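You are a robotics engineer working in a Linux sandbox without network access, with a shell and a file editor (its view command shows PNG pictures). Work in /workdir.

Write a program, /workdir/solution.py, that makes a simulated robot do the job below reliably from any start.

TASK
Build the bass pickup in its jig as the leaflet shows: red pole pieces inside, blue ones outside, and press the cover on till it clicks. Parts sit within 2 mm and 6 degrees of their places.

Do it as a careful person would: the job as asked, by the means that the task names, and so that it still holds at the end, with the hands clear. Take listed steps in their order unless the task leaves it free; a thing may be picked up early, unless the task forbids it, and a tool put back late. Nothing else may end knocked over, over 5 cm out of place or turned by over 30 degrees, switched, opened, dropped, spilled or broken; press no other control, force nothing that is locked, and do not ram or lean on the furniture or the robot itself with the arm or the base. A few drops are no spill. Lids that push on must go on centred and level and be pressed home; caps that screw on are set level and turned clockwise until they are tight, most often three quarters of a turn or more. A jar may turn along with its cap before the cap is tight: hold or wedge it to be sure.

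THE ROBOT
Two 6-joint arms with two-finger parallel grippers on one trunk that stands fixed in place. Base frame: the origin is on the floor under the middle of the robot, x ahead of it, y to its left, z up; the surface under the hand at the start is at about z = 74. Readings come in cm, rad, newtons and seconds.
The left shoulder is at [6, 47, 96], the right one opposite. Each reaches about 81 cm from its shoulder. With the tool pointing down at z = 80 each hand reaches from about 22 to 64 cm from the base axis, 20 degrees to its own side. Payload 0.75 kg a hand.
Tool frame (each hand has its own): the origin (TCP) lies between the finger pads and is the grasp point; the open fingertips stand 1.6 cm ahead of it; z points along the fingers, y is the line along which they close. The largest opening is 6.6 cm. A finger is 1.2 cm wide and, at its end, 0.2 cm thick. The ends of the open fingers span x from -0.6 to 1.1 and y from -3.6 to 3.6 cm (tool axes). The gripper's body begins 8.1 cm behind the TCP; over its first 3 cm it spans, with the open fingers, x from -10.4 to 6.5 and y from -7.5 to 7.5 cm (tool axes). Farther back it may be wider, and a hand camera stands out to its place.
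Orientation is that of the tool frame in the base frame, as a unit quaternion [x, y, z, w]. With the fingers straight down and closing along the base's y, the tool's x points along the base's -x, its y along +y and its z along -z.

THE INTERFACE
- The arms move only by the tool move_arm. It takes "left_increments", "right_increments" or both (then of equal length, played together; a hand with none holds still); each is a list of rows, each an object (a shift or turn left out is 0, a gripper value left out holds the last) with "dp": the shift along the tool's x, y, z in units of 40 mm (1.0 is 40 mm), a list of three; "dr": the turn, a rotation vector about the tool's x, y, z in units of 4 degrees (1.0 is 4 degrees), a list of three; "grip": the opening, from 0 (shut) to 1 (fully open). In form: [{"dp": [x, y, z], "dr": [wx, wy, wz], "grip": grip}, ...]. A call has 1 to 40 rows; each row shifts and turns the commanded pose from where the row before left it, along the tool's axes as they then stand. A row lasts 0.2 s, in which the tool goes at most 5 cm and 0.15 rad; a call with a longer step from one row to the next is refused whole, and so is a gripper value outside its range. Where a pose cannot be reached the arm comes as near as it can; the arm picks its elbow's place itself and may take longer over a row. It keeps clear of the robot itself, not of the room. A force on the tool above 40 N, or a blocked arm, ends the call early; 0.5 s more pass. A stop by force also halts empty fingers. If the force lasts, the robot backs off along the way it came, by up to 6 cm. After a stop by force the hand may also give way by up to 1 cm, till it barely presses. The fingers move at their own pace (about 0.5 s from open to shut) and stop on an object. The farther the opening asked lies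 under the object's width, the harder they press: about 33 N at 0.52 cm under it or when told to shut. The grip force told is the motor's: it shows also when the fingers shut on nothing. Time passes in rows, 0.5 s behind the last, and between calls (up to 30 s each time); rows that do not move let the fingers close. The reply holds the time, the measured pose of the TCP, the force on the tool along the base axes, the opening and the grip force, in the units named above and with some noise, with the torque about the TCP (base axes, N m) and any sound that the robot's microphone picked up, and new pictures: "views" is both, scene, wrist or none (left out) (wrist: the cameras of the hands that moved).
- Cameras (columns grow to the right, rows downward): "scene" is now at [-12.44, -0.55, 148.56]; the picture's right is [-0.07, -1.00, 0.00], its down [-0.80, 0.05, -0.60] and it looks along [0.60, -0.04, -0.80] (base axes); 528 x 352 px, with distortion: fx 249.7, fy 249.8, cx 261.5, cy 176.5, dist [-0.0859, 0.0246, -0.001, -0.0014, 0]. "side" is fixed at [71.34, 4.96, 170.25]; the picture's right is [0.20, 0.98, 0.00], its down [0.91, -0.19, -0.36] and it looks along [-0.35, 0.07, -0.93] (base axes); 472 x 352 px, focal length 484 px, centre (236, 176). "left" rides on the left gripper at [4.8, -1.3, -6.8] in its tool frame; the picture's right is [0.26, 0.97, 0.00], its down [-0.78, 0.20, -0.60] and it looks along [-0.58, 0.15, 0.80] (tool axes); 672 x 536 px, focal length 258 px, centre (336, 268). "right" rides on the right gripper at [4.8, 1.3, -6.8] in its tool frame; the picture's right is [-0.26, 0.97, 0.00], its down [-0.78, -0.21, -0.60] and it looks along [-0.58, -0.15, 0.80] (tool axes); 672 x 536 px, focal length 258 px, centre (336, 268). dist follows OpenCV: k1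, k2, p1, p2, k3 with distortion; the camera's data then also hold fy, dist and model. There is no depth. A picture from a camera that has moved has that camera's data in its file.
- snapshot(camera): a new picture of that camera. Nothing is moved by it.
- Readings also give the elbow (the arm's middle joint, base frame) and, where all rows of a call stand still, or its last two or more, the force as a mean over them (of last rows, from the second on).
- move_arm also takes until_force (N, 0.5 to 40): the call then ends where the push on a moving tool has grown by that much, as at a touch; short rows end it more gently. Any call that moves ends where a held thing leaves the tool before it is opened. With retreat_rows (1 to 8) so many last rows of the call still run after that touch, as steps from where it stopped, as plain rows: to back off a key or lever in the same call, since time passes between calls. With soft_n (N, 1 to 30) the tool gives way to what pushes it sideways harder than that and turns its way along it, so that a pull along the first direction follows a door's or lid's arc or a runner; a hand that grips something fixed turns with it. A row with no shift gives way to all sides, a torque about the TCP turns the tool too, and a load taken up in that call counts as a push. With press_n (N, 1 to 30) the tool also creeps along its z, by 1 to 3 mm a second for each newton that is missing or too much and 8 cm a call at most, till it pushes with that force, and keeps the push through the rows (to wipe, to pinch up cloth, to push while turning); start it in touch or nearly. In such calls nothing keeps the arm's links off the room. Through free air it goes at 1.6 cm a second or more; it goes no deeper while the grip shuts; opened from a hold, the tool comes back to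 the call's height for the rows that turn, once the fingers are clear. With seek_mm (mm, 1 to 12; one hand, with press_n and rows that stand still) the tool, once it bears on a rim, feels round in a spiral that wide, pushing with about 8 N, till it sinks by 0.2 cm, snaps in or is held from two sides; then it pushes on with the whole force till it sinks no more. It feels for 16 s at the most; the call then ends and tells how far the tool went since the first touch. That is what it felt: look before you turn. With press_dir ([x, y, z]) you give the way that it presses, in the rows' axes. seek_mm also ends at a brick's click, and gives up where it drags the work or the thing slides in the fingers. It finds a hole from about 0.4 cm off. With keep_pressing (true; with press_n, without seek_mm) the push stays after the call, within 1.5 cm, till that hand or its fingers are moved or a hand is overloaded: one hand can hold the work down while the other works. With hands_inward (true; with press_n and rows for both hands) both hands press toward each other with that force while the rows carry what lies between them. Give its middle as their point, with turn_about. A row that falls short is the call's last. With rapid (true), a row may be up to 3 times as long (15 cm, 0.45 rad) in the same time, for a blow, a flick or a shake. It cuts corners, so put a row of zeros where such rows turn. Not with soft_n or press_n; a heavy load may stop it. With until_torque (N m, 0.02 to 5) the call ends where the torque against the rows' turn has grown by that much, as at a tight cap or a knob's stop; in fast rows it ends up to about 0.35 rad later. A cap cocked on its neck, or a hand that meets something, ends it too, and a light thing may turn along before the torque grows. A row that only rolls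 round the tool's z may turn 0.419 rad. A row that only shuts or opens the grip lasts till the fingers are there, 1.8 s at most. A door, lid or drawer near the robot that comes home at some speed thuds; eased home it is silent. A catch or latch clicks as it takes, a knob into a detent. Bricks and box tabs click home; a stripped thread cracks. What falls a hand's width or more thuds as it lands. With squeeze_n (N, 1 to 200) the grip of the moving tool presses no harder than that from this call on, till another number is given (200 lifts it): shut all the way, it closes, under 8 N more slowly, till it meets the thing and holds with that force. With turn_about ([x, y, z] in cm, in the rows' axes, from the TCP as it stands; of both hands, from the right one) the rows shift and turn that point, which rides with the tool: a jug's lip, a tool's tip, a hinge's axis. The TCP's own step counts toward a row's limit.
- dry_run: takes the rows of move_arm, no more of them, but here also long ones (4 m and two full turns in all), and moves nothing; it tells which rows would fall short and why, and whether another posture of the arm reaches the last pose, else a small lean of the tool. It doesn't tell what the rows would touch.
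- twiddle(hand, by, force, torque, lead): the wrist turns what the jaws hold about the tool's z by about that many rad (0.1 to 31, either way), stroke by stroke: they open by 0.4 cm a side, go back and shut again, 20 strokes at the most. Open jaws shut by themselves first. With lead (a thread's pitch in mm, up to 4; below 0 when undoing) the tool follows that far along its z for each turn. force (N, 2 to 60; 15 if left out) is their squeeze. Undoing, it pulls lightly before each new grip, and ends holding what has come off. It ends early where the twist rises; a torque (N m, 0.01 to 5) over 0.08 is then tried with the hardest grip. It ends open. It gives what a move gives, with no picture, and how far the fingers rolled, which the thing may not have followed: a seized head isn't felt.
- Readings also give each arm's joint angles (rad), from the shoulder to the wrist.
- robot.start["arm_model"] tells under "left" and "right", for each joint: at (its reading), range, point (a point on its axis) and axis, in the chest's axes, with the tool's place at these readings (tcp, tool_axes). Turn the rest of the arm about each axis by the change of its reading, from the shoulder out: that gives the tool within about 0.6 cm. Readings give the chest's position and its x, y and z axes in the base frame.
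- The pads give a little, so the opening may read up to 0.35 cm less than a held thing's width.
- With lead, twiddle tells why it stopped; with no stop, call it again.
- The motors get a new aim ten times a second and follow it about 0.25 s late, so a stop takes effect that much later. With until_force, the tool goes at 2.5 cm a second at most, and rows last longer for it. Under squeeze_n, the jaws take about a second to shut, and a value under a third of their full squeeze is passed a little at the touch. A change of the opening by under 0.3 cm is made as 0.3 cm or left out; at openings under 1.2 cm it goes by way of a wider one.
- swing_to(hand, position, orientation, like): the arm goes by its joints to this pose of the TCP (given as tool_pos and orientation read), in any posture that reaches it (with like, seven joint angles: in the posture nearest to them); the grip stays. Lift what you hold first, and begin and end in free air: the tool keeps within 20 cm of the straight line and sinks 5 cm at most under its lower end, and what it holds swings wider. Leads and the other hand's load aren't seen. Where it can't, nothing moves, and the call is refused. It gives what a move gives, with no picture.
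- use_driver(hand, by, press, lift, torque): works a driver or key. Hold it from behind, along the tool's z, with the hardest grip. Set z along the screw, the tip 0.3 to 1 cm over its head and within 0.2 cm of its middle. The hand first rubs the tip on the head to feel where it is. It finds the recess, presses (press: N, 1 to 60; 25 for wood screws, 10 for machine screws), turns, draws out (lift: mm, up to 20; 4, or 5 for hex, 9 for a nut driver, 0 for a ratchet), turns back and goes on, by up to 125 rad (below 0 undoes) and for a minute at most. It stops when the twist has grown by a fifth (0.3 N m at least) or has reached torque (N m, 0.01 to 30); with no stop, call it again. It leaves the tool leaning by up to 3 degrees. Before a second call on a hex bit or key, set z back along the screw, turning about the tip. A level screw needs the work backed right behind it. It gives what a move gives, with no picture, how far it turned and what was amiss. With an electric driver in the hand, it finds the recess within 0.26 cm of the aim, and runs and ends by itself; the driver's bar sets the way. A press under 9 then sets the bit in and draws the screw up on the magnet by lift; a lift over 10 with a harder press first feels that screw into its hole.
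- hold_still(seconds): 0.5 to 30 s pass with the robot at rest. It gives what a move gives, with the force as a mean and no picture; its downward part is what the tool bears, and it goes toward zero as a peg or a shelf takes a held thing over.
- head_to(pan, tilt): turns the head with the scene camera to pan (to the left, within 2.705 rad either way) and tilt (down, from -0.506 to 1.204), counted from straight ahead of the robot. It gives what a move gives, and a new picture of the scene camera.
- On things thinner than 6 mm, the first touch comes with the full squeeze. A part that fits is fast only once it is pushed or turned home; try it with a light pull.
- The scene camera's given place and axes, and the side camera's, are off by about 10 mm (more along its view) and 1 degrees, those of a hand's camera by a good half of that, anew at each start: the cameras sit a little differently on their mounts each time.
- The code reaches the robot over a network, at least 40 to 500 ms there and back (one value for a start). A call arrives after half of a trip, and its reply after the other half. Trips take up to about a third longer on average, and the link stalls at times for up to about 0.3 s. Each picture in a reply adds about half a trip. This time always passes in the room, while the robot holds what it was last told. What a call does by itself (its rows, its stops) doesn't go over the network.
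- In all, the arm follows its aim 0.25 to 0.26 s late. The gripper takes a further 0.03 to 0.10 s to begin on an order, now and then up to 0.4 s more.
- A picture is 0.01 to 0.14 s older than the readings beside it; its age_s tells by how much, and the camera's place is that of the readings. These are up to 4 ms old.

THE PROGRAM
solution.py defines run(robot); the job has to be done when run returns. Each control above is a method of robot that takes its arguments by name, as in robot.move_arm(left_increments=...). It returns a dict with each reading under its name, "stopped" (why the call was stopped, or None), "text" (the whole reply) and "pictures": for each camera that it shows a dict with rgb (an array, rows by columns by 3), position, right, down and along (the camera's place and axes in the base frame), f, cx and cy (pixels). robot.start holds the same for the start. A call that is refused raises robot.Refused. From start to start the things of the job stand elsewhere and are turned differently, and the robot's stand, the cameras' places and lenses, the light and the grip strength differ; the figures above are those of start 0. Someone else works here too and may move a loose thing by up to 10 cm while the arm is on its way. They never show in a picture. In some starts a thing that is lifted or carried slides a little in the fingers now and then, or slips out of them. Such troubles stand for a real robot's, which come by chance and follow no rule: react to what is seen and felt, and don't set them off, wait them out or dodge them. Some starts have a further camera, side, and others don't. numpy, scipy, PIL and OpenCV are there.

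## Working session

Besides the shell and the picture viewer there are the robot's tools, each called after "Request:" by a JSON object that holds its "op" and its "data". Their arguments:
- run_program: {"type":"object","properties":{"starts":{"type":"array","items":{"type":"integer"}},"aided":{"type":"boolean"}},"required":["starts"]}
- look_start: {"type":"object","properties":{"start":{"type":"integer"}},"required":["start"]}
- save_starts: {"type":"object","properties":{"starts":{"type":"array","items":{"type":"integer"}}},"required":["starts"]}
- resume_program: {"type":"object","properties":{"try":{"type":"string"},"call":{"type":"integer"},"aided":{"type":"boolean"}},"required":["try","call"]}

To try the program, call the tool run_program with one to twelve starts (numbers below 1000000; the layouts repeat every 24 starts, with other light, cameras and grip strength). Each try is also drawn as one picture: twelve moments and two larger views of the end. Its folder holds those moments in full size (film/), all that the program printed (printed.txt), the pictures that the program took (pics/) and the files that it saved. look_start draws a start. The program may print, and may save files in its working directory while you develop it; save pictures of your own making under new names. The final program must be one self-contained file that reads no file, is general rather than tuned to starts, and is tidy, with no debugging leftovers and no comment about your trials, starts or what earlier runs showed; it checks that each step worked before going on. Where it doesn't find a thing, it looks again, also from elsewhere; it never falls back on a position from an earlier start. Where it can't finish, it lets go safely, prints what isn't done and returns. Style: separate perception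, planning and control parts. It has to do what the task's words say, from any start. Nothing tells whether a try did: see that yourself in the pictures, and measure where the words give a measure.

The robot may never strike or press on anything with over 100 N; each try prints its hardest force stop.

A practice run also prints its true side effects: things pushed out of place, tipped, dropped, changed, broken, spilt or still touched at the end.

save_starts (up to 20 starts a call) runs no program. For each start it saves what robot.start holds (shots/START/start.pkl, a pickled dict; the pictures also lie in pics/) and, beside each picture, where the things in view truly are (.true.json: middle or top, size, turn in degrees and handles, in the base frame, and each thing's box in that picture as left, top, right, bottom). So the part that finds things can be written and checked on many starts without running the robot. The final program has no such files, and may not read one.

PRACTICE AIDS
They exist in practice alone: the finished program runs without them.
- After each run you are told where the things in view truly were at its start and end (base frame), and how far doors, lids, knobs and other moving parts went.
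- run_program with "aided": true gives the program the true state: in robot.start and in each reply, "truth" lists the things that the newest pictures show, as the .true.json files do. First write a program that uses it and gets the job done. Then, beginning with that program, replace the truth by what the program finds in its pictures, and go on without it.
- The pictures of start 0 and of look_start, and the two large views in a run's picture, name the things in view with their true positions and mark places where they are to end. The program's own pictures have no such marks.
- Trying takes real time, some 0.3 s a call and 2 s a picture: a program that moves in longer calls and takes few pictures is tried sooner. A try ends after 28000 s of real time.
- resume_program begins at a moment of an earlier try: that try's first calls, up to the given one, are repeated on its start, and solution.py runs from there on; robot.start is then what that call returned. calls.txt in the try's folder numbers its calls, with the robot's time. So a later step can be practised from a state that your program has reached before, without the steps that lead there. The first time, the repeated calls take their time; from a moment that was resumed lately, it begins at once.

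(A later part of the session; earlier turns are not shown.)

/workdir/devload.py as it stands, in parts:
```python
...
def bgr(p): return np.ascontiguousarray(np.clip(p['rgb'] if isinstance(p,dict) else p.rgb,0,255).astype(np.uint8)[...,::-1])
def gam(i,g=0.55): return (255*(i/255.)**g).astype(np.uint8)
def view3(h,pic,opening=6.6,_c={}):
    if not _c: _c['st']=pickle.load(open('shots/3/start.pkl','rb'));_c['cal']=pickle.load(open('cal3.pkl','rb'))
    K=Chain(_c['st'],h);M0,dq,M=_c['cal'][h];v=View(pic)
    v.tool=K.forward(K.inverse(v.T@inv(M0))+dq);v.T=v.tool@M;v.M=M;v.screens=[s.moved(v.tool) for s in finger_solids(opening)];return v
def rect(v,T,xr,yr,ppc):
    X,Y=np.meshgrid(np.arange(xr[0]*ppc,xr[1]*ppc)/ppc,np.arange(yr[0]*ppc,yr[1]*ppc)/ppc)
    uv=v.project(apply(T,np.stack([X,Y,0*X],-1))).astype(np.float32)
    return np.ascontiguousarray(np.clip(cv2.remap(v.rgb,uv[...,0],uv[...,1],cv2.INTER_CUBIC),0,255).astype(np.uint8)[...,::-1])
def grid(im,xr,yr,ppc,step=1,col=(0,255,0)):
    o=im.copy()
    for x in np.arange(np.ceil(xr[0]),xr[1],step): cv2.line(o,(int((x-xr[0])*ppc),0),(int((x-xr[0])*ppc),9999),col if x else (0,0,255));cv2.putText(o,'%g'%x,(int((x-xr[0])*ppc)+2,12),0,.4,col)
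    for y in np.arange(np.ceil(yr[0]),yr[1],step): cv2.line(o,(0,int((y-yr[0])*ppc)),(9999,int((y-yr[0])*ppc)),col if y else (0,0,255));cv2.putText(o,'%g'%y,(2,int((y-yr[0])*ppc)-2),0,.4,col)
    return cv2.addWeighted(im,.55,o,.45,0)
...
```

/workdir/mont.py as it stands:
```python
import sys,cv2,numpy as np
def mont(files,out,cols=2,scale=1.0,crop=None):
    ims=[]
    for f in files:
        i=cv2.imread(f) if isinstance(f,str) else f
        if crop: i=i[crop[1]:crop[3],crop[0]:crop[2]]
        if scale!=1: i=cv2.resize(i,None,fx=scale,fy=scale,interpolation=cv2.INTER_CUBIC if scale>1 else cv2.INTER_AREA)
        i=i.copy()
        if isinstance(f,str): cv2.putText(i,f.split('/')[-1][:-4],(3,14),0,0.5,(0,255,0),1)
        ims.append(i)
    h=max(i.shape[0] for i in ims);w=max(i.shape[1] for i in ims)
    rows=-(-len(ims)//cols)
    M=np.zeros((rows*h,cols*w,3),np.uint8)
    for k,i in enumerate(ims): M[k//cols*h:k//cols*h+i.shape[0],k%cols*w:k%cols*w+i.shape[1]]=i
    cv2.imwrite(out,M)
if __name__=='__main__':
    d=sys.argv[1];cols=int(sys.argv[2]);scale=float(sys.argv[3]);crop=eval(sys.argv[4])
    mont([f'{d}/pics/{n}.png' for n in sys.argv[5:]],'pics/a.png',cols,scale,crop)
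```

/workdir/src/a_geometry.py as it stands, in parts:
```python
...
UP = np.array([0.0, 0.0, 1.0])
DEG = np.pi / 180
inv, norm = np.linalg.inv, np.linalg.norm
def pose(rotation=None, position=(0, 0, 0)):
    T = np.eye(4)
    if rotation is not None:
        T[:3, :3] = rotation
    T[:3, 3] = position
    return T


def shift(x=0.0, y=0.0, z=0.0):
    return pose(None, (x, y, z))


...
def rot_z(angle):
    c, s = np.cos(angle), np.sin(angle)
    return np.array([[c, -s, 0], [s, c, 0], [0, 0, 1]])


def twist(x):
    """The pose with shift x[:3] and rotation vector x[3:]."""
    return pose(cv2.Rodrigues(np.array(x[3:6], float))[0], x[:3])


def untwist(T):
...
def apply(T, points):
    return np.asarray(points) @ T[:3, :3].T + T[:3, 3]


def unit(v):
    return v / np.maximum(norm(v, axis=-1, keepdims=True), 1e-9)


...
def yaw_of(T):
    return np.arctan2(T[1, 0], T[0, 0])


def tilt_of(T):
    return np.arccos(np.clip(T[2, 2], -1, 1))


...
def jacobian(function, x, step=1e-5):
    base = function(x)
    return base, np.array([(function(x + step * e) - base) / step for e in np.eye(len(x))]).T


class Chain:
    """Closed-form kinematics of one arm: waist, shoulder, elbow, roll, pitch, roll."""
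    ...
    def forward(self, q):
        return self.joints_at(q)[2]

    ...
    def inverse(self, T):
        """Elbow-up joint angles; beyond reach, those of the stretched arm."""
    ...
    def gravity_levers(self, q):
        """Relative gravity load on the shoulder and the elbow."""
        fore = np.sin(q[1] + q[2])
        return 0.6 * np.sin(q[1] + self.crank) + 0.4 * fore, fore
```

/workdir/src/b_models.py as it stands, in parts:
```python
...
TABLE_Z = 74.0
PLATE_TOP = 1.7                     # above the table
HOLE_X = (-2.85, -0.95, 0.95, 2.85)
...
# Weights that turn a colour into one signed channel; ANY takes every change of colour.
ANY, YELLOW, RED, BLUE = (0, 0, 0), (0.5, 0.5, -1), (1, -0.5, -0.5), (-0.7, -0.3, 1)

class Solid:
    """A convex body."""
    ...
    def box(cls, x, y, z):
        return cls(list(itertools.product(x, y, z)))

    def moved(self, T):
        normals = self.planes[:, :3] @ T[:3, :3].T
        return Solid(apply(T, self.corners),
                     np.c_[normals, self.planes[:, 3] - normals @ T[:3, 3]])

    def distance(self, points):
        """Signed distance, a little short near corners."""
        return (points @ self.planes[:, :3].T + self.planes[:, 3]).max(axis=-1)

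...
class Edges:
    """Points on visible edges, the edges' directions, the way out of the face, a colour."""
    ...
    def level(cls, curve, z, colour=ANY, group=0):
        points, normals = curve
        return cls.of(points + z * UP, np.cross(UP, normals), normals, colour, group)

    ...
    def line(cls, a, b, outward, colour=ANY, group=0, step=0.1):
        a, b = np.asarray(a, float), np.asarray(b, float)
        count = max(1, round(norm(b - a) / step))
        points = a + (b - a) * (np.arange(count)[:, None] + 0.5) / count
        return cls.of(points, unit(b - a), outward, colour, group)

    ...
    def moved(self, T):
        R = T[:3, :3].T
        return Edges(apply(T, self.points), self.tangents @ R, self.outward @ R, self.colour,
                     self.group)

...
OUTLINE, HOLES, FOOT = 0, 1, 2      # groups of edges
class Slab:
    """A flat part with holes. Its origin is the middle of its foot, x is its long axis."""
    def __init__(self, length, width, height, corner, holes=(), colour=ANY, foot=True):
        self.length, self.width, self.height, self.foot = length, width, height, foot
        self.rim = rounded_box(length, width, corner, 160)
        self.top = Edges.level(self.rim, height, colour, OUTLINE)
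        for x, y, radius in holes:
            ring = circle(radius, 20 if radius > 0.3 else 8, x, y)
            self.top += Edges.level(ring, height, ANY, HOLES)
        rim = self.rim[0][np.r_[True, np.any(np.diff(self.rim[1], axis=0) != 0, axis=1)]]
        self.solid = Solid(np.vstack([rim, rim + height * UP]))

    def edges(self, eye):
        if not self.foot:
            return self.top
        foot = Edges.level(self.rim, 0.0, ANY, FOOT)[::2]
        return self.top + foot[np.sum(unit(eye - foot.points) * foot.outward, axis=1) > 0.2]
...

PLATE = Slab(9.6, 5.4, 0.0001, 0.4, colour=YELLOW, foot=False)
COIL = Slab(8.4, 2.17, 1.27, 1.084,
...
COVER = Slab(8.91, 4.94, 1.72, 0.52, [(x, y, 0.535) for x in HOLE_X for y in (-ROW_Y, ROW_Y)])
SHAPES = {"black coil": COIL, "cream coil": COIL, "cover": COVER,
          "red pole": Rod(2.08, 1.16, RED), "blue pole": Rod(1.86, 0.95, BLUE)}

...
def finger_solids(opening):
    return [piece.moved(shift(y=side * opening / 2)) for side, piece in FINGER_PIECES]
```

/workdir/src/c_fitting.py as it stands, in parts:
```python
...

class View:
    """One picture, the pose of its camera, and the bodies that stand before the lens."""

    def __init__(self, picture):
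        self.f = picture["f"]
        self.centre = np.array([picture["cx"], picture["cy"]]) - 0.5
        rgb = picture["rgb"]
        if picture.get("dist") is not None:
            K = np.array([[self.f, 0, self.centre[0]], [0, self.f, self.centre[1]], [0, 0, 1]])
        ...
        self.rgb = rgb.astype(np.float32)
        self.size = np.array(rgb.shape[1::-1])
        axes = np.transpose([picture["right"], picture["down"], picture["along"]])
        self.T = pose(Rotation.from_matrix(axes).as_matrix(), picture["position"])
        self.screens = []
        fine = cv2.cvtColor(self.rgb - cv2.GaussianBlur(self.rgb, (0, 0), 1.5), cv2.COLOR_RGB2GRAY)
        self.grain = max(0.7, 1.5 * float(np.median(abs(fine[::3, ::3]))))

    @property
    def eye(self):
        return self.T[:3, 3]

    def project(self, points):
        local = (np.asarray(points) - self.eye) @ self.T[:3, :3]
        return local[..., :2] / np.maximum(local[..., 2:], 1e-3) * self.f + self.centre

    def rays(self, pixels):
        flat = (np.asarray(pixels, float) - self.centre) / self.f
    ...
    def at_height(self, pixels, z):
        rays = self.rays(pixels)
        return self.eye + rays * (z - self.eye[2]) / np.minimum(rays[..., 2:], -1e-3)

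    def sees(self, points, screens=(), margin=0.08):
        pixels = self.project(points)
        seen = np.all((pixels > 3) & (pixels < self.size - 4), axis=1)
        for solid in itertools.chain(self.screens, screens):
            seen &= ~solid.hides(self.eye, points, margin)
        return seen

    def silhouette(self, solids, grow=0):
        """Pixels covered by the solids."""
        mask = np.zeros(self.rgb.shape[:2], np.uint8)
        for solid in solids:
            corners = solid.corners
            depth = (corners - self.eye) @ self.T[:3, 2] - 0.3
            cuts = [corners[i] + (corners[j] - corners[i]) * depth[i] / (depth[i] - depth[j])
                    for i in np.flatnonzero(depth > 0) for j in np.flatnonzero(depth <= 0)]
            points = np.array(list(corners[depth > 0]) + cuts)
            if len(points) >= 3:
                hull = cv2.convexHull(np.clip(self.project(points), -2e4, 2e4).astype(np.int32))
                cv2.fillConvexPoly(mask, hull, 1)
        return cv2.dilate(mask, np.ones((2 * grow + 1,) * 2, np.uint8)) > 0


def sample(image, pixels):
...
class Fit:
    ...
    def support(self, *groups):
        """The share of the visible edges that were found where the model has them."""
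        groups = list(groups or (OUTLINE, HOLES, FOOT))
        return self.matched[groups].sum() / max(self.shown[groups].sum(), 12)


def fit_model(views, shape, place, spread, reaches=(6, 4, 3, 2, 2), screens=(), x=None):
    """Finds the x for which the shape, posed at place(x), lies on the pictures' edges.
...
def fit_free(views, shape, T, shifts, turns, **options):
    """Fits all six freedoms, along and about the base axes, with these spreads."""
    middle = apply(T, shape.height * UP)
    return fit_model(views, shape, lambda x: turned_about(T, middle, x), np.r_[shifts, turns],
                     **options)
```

View /workdir/pics/a.png

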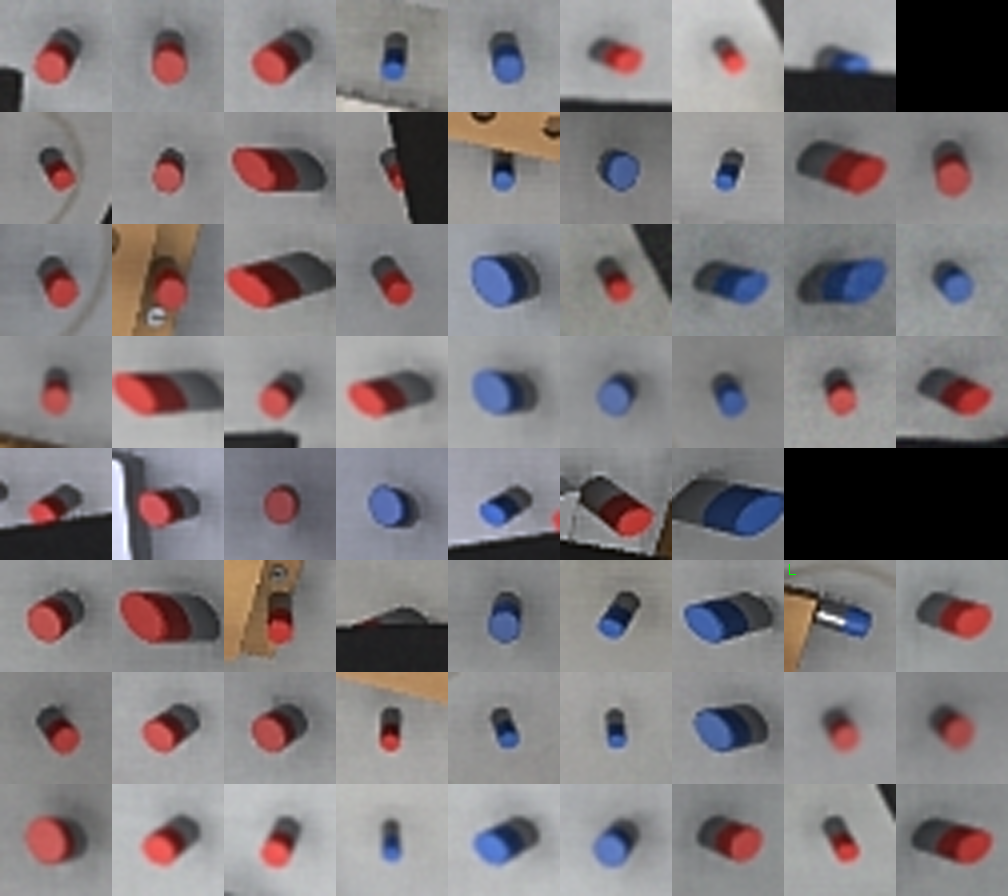

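```bash
cd /workdir && cat > an.py <<'E'
from devload import *
L=pickle.load(open('runs/006_start3/log.pkl','rb'))
V=[view3(e[1],e[3]['pictures'][e[1]]) for e in L if e[0]=='rack']
ims=[]
for k,z in((0,74),(0,75.5),(3,74),(3,75.5)):
    v=V[k];ims.append(grid(gam(rect(v,pose(rot_z(-90*DEG),[52,16,z]),(-10,12),(-6,6),28),.8),(-10,12),(-6,6),28))
ims+=[gam(bgr(V[1]))[:336,:616],gam(bgr(V[4]))[:336,:616]]
mont(ims,'pics/a.png',2)
E
python3 an.py
```

```text
(no output)
```

View /workdir/pics/a.png

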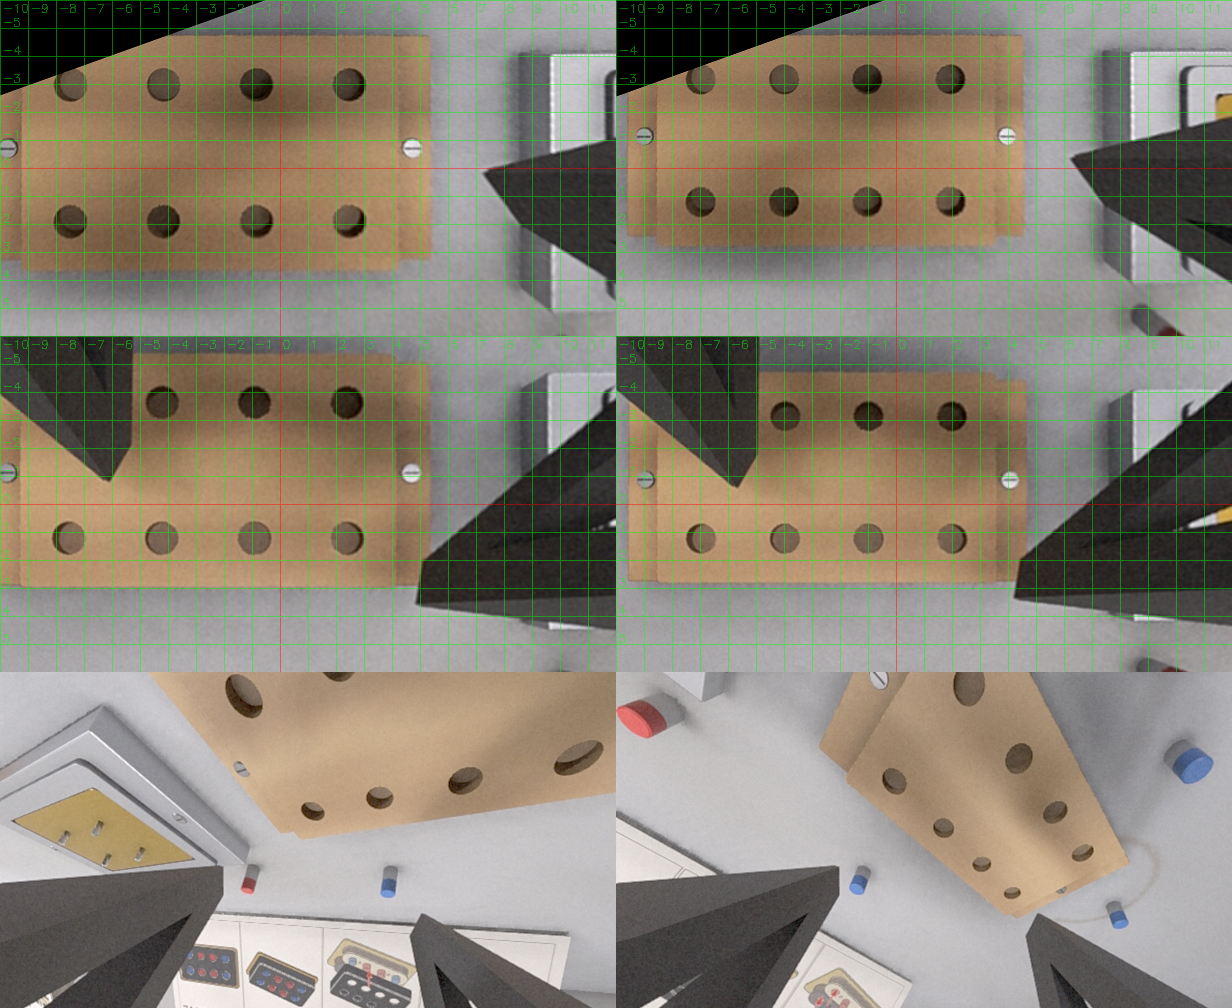

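```bash
cd /workdir && python3 - <<'E'
s=open('src/c_fitting.py').read()
old=s[s.index('class View:'):s.index('    @property\n    def eye')]
new='''def camera_pose(picture):
    axes = np.transpose([picture["right"], picture["down"], picture["along"]])
    return pose(Rotation.from_matrix(axes).as_matrix(), picture["position"])


class View:
    """One picture, the pose of its camera, and the bodies that stand before the lens.

    Its colours are scaled so that the table is a neutral grey of 120.
    """

    def __init__(self, picture, T, screens=()):
        self.T, self.screens, self.f = T, list(screens), picture["f"]
        self.centre = np.array([picture["cx"], picture["cy"]]) - 0.5
        rgb = picture["rgb"].astype(np.float32)
        self.size = np.array(rgb.shape[1::-1])
        self.open = ~self.silhouette(self.screens, 3)
        pixels = np.argwhere(self.open)[::23, ::-1]
        table = pixels[on_table(self.at_height(pixels, TABLE_Z), -8.0)]
        if len(table) < 300:
            table = pixels
        self.rgb = rgb * (120 / np.median(rgb[table[:, 1], table[:, 0]], axis=0).clip(20))
        fine = cv2.cvtColor(self.rgb - cv2.GaussianBlur(self.rgb, (0, 0), 1.5), cv2.COLOR_RGB2GRAY)
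        self.grain = max(0.7, 1.5 * float(np.median(abs(fine[table[:, 1], table[:, 0]]))))

'''
s=s.replace(old,new).replace("mask = np.zeros(self.rgb.shape[:2], np.uint8)","mask = np.zeros(self.size[::-1], np.uint8)")
s=s.replace('''def camera_pose(picture):''','''def on_table(points, margin=0.0):
    """Which points lie over the part of the table where the work is."""
    flat = np.asarray(points)[..., :2]
    return np.all((flat > WORK_AREA[0] - margin) & (flat < WORK_AREA[1] + margin), axis=-1)


def camera_pose(picture):''')
open('src/c_fitting.py','w').write(s)
s=open('src/b_models.py').read()
s=s.replace("PLATE_TOP = 1.7 ","WORK_AREA = np.array([[18.0, -48.0], [76.0, 58.0]])\nPLATE_TOP = 1.7 ")
s=s.replace("ANY, YELLOW, RED, BLUE = (0, 0, 0), (0.5, 0.5, -1), (1, -0.5, -0.5), (-0.7, -0.3, 1)",
"ANY, BRIGHT, YELLOW = (0, 0, 0), (0.33, 0.34, 0.33), (0.5, 0.5, -1)\nRED, BLUE = (0.6, -1.1, 0.5), (-0.7, -0.3, 1)")
s=s.replace('''        self.solid = Solid(np.vstack([rim, rim + height * UP]))

    def edges(self, eye):
        top = Edges.level(self.ring''','''        self.solid = Solid(np.vstack([rim, rim + height * UP]))
        self.paint = Solid(np.vstack([rim + band * UP, rim + height * UP]))
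        self.middle = (band + height) / 2 * UP

    def edges(self, eye):
        top = Edges.level(self.ring''')
s=s.replace('''PLATE = Slab(''','''class Tent:
    """The leaflet. Its origin is the middle of its printed face's foot, y points behind it."""

    def __init__(self, length, depth, height):
        self.length, self.height = length, height
        a, ridge = np.array([length / 2, 0, 0]), np.array([0, depth / 2, height])
        self.solid = Solid([end + p for end in (a, -a) for p in (0, ridge, (0, depth, 0))])
        self.foot = Edges.line(-a, a, -unit(ridge), BRIGHT, FOOT, 1.0)
        self.sides = (Edges.line(a, a + ridge, unit(a), BRIGHT, OUTLINE, 1.0)
                      + Edges.line(-a, ridge - a, -unit(a), BRIGHT, OUTLINE, 1.0))

    def edges(self, eye):
        return self.foot + self.sides


LEAFLET = Tent(42.0, 19.3, 26.5)
RACK = Slab(15.4, 8.0, 0.9, 0.1)
JIG = [Solid.box((-7.1, 7.1), (-4.4, 4.4), (-PLATE_TOP, -0.35)),      # round the plate's top
       Solid.box((-5.8, 5.8), (-3.7, 3.7), (-PLATE_TOP, 0.05))]
PLATE = Slab(''')
open('src/b_models.py','w').write(s)
E
cat > src/d_finding.py <<'E'

# ======================================================================================
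# Perception: finding things
# ======================================================================================

# Hue (degrees, from and to) and least saturation.
TINTS = {"red pole": (340, 371, 0.38), "blue pole": (200, 245, 0.3), "brass": (37, 60, 0.33),
         "wood": (20, 37, 0.25)}


@dataclass(eq=False)
class Thing:
    name: str
    T: np.ndarray

    @property
    def shape(self):
        return SHAPES[self.name]

    @property
    def solid(self):
        return self.shape.solid.moved(self.T)

    @property
    def is_pole(self):
        return isinstance(self.shape, Rod)

    @property
    def middle(self):
        return apply(self.T, self.shape.middle if self.is_pole else self.shape.height * UP)


def tinted(view, tint):
    """The pixels that have this tint."""
    low, high, saturation = TINTS[tint]
    hsv = cv2.cvtColor(cv2.GaussianBlur(view.rgb, (0, 0), 0.8), cv2.COLOR_RGB2HSV)
    return (((hsv[..., 0] - low) % 360 < high - low) & (hsv[..., 1] > saturation)
            & (hsv[..., 1] * hsv[..., 2] > 18) & view.open)


def blobs(mask, least):
    """The pixels of each connected patch."""
    count, labels, stats, _ = cv2.connectedComponentsWithStats(mask.astype(np.uint8))
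    for label, (x, y, width, height, area) in enumerate(stats):
        if label and area >= least:
            yield np.argwhere(labels[y:y + height, x:x + width] == label)[:, ::-1] + (x, y)


def box_round(points):
    """Pose, length and width of the smallest rectangle round level points."""
    (x, y), (a, b), angle = cv2.minAreaRect(points[:, :2].astype(np.float32))
    yaw = angle * DEG + (np.pi / 2 if b > a else 0)
    return pose(rot_z(yaw), (x, y, points[0, 2])), max(a, b), min(a, b)


def turned_like(T, other):
    """T or T turned half round, whichever is more like the other pose."""
    return T if T[:3, 0] @ other[:3, 0] >= 0 else T @ pose(rot_z(np.pi))


def find_plate(view, expected=None):
    """The fit of the bare baseplate, in its own axes, or None."""
    guesses = [] if expected is None else [expected]
    for pixels in blobs(tinted(view, "brass"), 300):
        T, length, width = box_round(view.at_height(pixels, TABLE_Z + PLATE_TOP))
        if on_table(T[:3, 3]) and 7.5 < length < 12 and 4.2 < width < 7:
            guesses.append(turned_like(T, pose(rot_z(-np.pi / 2))))
    fits = []
    for guess in guesses:
        fit = fit_model([view], PLATE, lambda x: guess @ twist(x), [2] * 3 + [0.1] * 3,
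                        (14, 10, 7, 5, 3, 2, 2, 2))
        near = expected is None or norm((fit.T - expected)[:3, 3]) < 6
        if near and fit.matched.sum() > 95 and fit.support() > 0.75 and tilt_of(fit.T) < 12 * DEG:
            fits.append(fit)
    return max(fits, key=lambda fit: fit.matched.sum(), default=None)


def find_rack(views, screens):
    """The pose of the wooden rack, or None."""
    points = [view.at_height(pixels, TABLE_Z + RACK.height) for view in views
              for pixels in blobs(tinted(view, "wood") & ~view.silhouette(screens, 3), 400)]
    boxes = [box_round(p) for p in points if on_table(p).all()]
    boxes = [(abs(length - RACK.length) + 2 * abs(width - RACK.width), T)
             for T, length, width in boxes]
    misfit, T = min(boxes, key=lambda box: box[0], default=(np.inf, None))
    return T @ shift(z=-RACK.height) if misfit < 3 else None


def step_score(view, edges, poses):
    """For each pose, how much of the edges lies on steps from light inside to dark outside."""
    grey = np.log(cv2.GaussianBlur(view.rgb.mean(axis=2), (0, 0), 1.0) + 20)
    grey[~view.open] = np.nan
    grey[[0, -1]] = grey[:, [0, -1]] = np.nan
    inner, outer = (sample(grey, view.project(
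        (edges.points + side * edges.outward) @ poses[:, :3, :3].transpose(0, 2, 1)
        + poses[:, None, :3, 3])) for side in (-0.35, 0.35))
    return np.nan_to_num(np.clip(inner - outer, -0.15, 0.15) / 0.15).sum(axis=1)


def find_leaflet(views, jig):
    """The pose of the leaflet that stands behind the jig, or None."""
    poses = np.array([jig @ pose(rot_z(turn * DEG)) @ shift(along, behind, -PLATE_TOP)
                      for turn in range(-25, 26, 2) for behind in np.arange(5, 28, 0.4)
                      for along in (-15, 0, 15)])
    T = poses[np.argmax(sum(step_score(view, LEAFLET.foot, poses) for view in views))]
    poses = np.array([T @ shift(along) for along in np.arange(-25, 25, 0.3)])
    T = poses[np.argmax(sum(step_score(view, LEAFLET.edges(None), poses) for view in views))]
    fit = fit_model(views, LEAFLET, lambda x: T @ pose(rot_z(x[2]), (x[0], x[1], 0)), (1, 1, 0.05))
    return fit.T if fit.matched[FOOT] > 15 and fit.support(FOOT) > 0.4 else None


def paint_overlap(view, name, T, screens=()):
    """How well a pole's paint and the pixels of its colour cover each other, from 0 to 1."""
    shown = ~view.silhouette(screens) & view.open
    paint = SHAPES[name].paint.moved(T)
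    inside, near = view.silhouette([paint]) & shown, view.silhouette([paint], 4) & shown
    colour = tinted(view, name)
    return np.sum(colour & inside) / max(np.sum(inside | colour & near), 1)


def spot_poles(view, screens):
    """Poles by their paint, each taken to stand on the table."""
    shown = ~view.silhouette(screens, 2)
    for name in ("red pole", "blue pole"):
        rod = SHAPES[name]
        for pixels in blobs(tinted(view, name) & shown, 12):
            T = pose(None, view.at_height(pixels.mean(axis=0), TABLE_Z + rod.middle[2]) - rod.middle)
            outline = view.project(apply(T, rod.paint.corners)).astype(np.float32)
            area = cv2.contourArea(cv2.convexHull(outline))
            compact = len(pixels) > 0.75 * cv2.contourArea(cv2.convexHull(pixels))
            if on_table(T[:3, 3]) and compact and area > 25 and 0.5 < len(pixels) / area < 2.0:
                yield Thing(name, T)


def edge_field(view, z, scale, screens):
    """The edges of the picture laid out flat at height z, as doubled-angle vectors."""
    fine = 2 * scale
    xs, ys = (np.arange(low * fine, high * fine) / fine + 0.5 / fine for low, high in WORK_AREA.T)
    points = np.stack(np.broadcast_arrays(xs[None], ys[:, None], z), axis=-1)
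    pixels = view.project(points).astype(np.float32)
    flat = cv2.remap(np.log(cv2.GaussianBlur(view.rgb, (0, 0), 0.7) + 20), pixels, None,
                     cv2.INTER_LINEAR)
    shown = cv2.remap((view.open & ~view.silhouette(screens, 2)).astype(np.uint8), pixels, None,
                      cv2.INTER_NEAREST)
    shown &= norm(points - view.eye, axis=-1) < 55
    flat, shown = (cv2.resize(a, None, fx=0.5, fy=0.5, interpolation=cv2.INTER_AREA)
                   for a in (flat, cv2.erode(shown, np.ones((7, 7), np.uint8))))
    gx, gy = (cv2.Sobel(flat, -1, *order) / 8 for order in ((1, 0), (0, 1)))
    doubled = np.stack([np.mean(gx * gx - gy * gy, axis=2), np.mean(2 * gx * gy, axis=2)], axis=-1)
    return doubled / (norm(doubled, axis=-1, keepdims=True) + 0.04 ** 2) * shown[..., None]


def match_slab(view, slab, screens, scale=5):
    """Rough poses at which the slab's top face matches the picture's edges."""
    field_ = edge_field(view, TABLE_Z + slab.height, scale, screens).astype(np.float32)
    half = int(5.5 * scale)
    field_ = cv2.copyMakeBorder(field_, *[half] * 4, cv2.BORDER_CONSTANT)
    yaws, scores = np.arange(36) * 5 * DEG, []
    for yaw in yaws:
        edges = slab.top.moved(pose(rot_z(yaw)))
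        angle = 2 * np.arctan2(edges.outward[:, 1], edges.outward[:, 0])
        template = np.zeros((2 * half + 1, 2 * half + 1, 2), np.float32)
        column, row = np.rint(edges.points[:, :2] * scale + half).astype(int).T
        np.add.at(template, (row, column), np.c_[np.cos(angle), np.sin(angle)] / len(angle))
        scores.append(cv2.matchTemplate(field_, template, cv2.TM_CCORR))
    best, turn = np.max(scores, axis=0), np.argmax(scores, axis=0)
    peaks = np.argwhere((best > 0.3) & (best == cv2.dilate(best, np.ones((5, 5), np.uint8))))
    for row, column in sorted(peaks, key=lambda peak: -best[tuple(peak)])[:8]:
        x, y = WORK_AREA[0] + (np.array([column, row]) + 0.5) / scale
        yield pose(rot_z(yaws[turn[row, column]]), (x, y, TABLE_Z))


def coil_colour(view, T, screens):
    points = apply(T, [(x, y, COIL.height) for x in np.linspace(-3, 3, 13) for y in (-0.8, 0.8)])
    red, _, blue = np.median(sample(view.rgb, view.project(points[view.sees(points, screens)])), 0)
    return "cream coil" if red > 1.1 * blue and red > 90 else "black coil"


def spot_slabs(view, screens):
    """Coils and the cover that lie on the table."""
    fits = [(slab, fit_free([view], slab, T, (0.4, 0.4, 0.15), (0.01, 0.01, 0.08), screens=screens,
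                            reaches=(5, 3, 2, 2)))
            for slab in (COVER, COIL) for T in match_slab(view, slab, screens)]
    found = []
    for slab, fit in sorted(fits, key=lambda item: -item[1].matched.sum()):
        whole = fit.shown[[OUTLINE, HOLES]].sum() > 0.65 * len(slab.top.points)
        if whole and fit.support(OUTLINE) > 0.6 and fit.support(HOLES) > 0.5:
            thing = Thing("cover" if slab is COVER else coil_colour(view, fit.T, screens), fit.T)
            if all(other.solid.distance(thing.middle - 0.5 * UP) > 0.5 for other in found):
                found.append(thing)
    return found
E
cat > src/e_calibration.py <<'E'

# ======================================================================================
# Perception: where the hands truly are
# ======================================================================================


class ArmModel:
    """Turns an arm's readings into the true poses of its tool and its camera.

    x holds six joint offsets, the error of the camera's mount, and the sag of two joints.
    """
    SPREAD = np.r_[[2 * DEG] * 6, [0.5] * 3, [0.6 * DEG] * 3, [0.3 * DEG] * 2]

    def __init__(self, start, side):
        self.chain = Chain(start, side)
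        self.given_mount = inv(self.chain.at_start) @ camera_pose(start["pictures"][side])
        self.x = np.zeros(len(self.SPREAD))

    @property
    def mount(self):
        return self.given_mount @ twist(self.x[6:12])

    def offsets(self, q):
        return self.x[:6] + np.r_[0, self.x[12:] * self.chain.gravity_levers(q), 0, 0, 0]

    def tool(self, q):
        return self.chain.forward(q + self.offsets(q))

    def joints_for(self, T):
        """The readings at which the tool is truly at T."""
        q = self.chain.inverse(T)
        return q - self.offsets(q - self.x[:6])

    def view(self, picture, opening):
        q = self.chain.inverse(camera_pose(picture) @ inv(self.given_mount))
        tool = self.tool(q)
        view = View(picture, tool @ self.mount, [s.moved(tool) for s in finger_solids(opening)])
        view.q, view.tool = q, tool
        return view


class Calibration:
    """Finds the errors of both arms and the jig's pose from pictures of the baseplate."""

    def __init__(self):
        self.sightings, self.jig = [], None

    def add(self, model, view, fit):
        floor = np.diag([0.025] * 3 + [0.003] * 3) ** 2
        covariance = 3 * inv(fit.information + 1e-3 * np.eye(6)) + floor
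        self.sightings.append((model, view.q, inv(view.T) @ fit.T,
                               np.linalg.cholesky(inv(covariance)).T))
        if self.jig is None:
            self.jig = pose(rot_z(yaw_of(fit.T)), (*fit.T[:2, 3], TABLE_Z + PLATE_TOP))
        self.solve()

    def misses(self, jig):
        return np.array([weight @ untwist(inv(model.tool(q) @ model.mount @ local) @ jig)
                         for model, q, local, weight in self.sightings])

    def agreeing(self, model):
        """How many of an arm's pictures the calibration explains."""
        return sum(sighting[0] is model and norm(miss) < 6
                   for sighting, miss in zip(self.sightings, self.misses(self.jig)))

    def solve(self):
        models = list(dict.fromkeys(sighting[0] for sighting in self.sightings))
        spread = np.r_[np.tile(ArmModel.SPREAD, len(models)), 5, 5, 0.3]

        def jig_at(z):
            x = z * spread
            for model, part in zip(models, np.split(x[:-3], len(models))):
                model.x = part
            return self.jig @ pose(rot_z(x[-1]), (x[-3], x[-2], 0))

        z = np.r_[np.concatenate([model.x for model in models]), 0, 0, 0] / spread
        for scale in (np.inf, 30, 10, 5, 4):
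            miss, J = jacobian(lambda z: self.misses(jig_at(z)).ravel(), z)
            weight = np.repeat(1 / (1 + (norm(miss.reshape(-1, 6), axis=1) / scale) ** 2), 6)
            z = z - np.linalg.solve(J.T @ (J * weight[:, None]) + np.eye(len(z)),
                                    J.T @ (weight * miss) + z)
        self.jig = jig_at(z)
E
python3 - <<'E'
s=open('/workdir/devload.py').read()
a=s.index('def view3');b=s.index('def rect')
s=s[:a]+'''def view3(h,pic,opening=6.6,_c={}):
    if not _c:
        st=pickle.load(open('shots/3/start.pkl','rb'));cal=pickle.load(open('cal3.pkl','rb'))
        for k in cal:
            m=_c[k]=ArmModel(st,k);m.x[:6]=cal[k][1];m.x[6:12]=untwist(inv(m.given_mount)@cal[k][2])
    return _c[h].view(pic,opening)
'''+s[b:]
open('/workdir/devload.py','w').write(s)
E
cat > an.py <<'E'
from devload import *
import json
L=pickle.load(open('runs/006_start3/log.pkl','rb'))
V=[view3(e[1],e[3]['pictures'][e[1]]) for e in L if e[0]=='leaflet']
jig=pose(rot_z(-90*DEG),[52,0,75.7])
t=time.time();T=find_leaflet(V,jig);print('leaflet',apply(T,[0,9.65,0]),yaw_of(T)/DEG,time.time()-t)
scr=[LEAFLET.solid.moved(T)]
R=find_rack(V,scr);print('rack',R[:3,3],yaw_of(R)/DEG)
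V+=[view3(e[1],e[3]['pictures'][e[1]]) for e in L if e[0] in('cream','black','cover','red')][::2]
for v in V:
    t=time.time();F=list(spot_poles(v,scr));t1=time.time();F+=spot_slabs(v,scr)
    print('%.2f %.2f'%(t1-t,time.time()-t1),' '.join('%s(%.1f %.1f)'%(f.name[:5],*f.T[:2,3]) for f in F))
E
python3 an.py
```

```text
leaflet [ 77.77   6.17  74.00] -98.5956411379362 0.2687661647796631
rack [ 51.23  18.68  74.00] 90.27615964412688
0.02 1.71 red p(58.6 5.8) blue (43.2 17.9) blue (44.1 21.8) blue (49.3 29.8) blue (60.4 15.9)
0.02 1.49 red p(37.2 -8.0) red p(44.6 5.0) red p(58.8 5.6) blue (43.2 17.7) blue (44.4 21.7) blue (49.6 29.8) blue (60.6 15.7)
0.02 1.72 red p(58.5 5.9) blue (49.3 29.9) blue (60.2 16.0) black(62.1 -24.2)
0.03 1.85 red p(36.5 21.8) red p(44.4 5.3) blue (43.0 17.9) blue (44.2 21.9) blue (49.4 29.9) blue (60.3 15.9) cream(50.6 25.7)
0.02 1.73 red p(44.4 5.5) blue (44.1 22.0) blue (43.0 18.1) blue (49.3 30.0) blue (60.2 16.1)
0.02 1.81 cream(44.4 -16.6)
0.02 1.58 red p(44.1 5.3) red p(36.2 21.5) blue (42.7 17.8) blue (43.8 21.6) blue (49.0 29.5) cream(44.4 -16.5) cover(51.4 14.3)
0.02 1.49 red p(36.8 -7.9) cream(44.5 -16.7)
0.01 1.47 red p(36.7 -7.8) cream(44.4 -16.5) cover(40.5 -29.4)
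0.01 1.56 cover(41.3 -36.0) black(61.2 -23.8)
0.02 1.47 cover(41.6 -36.1)
0.01 1.48 cover(41.5 -36.0)
0.02 1.50 black(61.5 -23.7)
0.02 1.49 red p(44.0 6.0) red p(58.2 6.6) blue (42.7 18.6) blue (43.8 22.8) blue (60.0 16.5) black(61.6 -23.6)
0.01 1.64 cream(44.4 -16.4) black(61.5 -23.8)
0.02 1.81 cream(44.6 -16.4) black(61.6 -23.6)
0.02 1.53 red p(36.6 21.5) blue (43.5 17.4) blue (44.6 21.5) blue (50.0 29.7)
0.01 1.39 red p(36.4 21.5) red p(44.6 4.9) blue (44.2 21.6) blue (43.1 17.6)
0.01 1.46 red p(36.5 21.7) blue (43.2 17.7)
```

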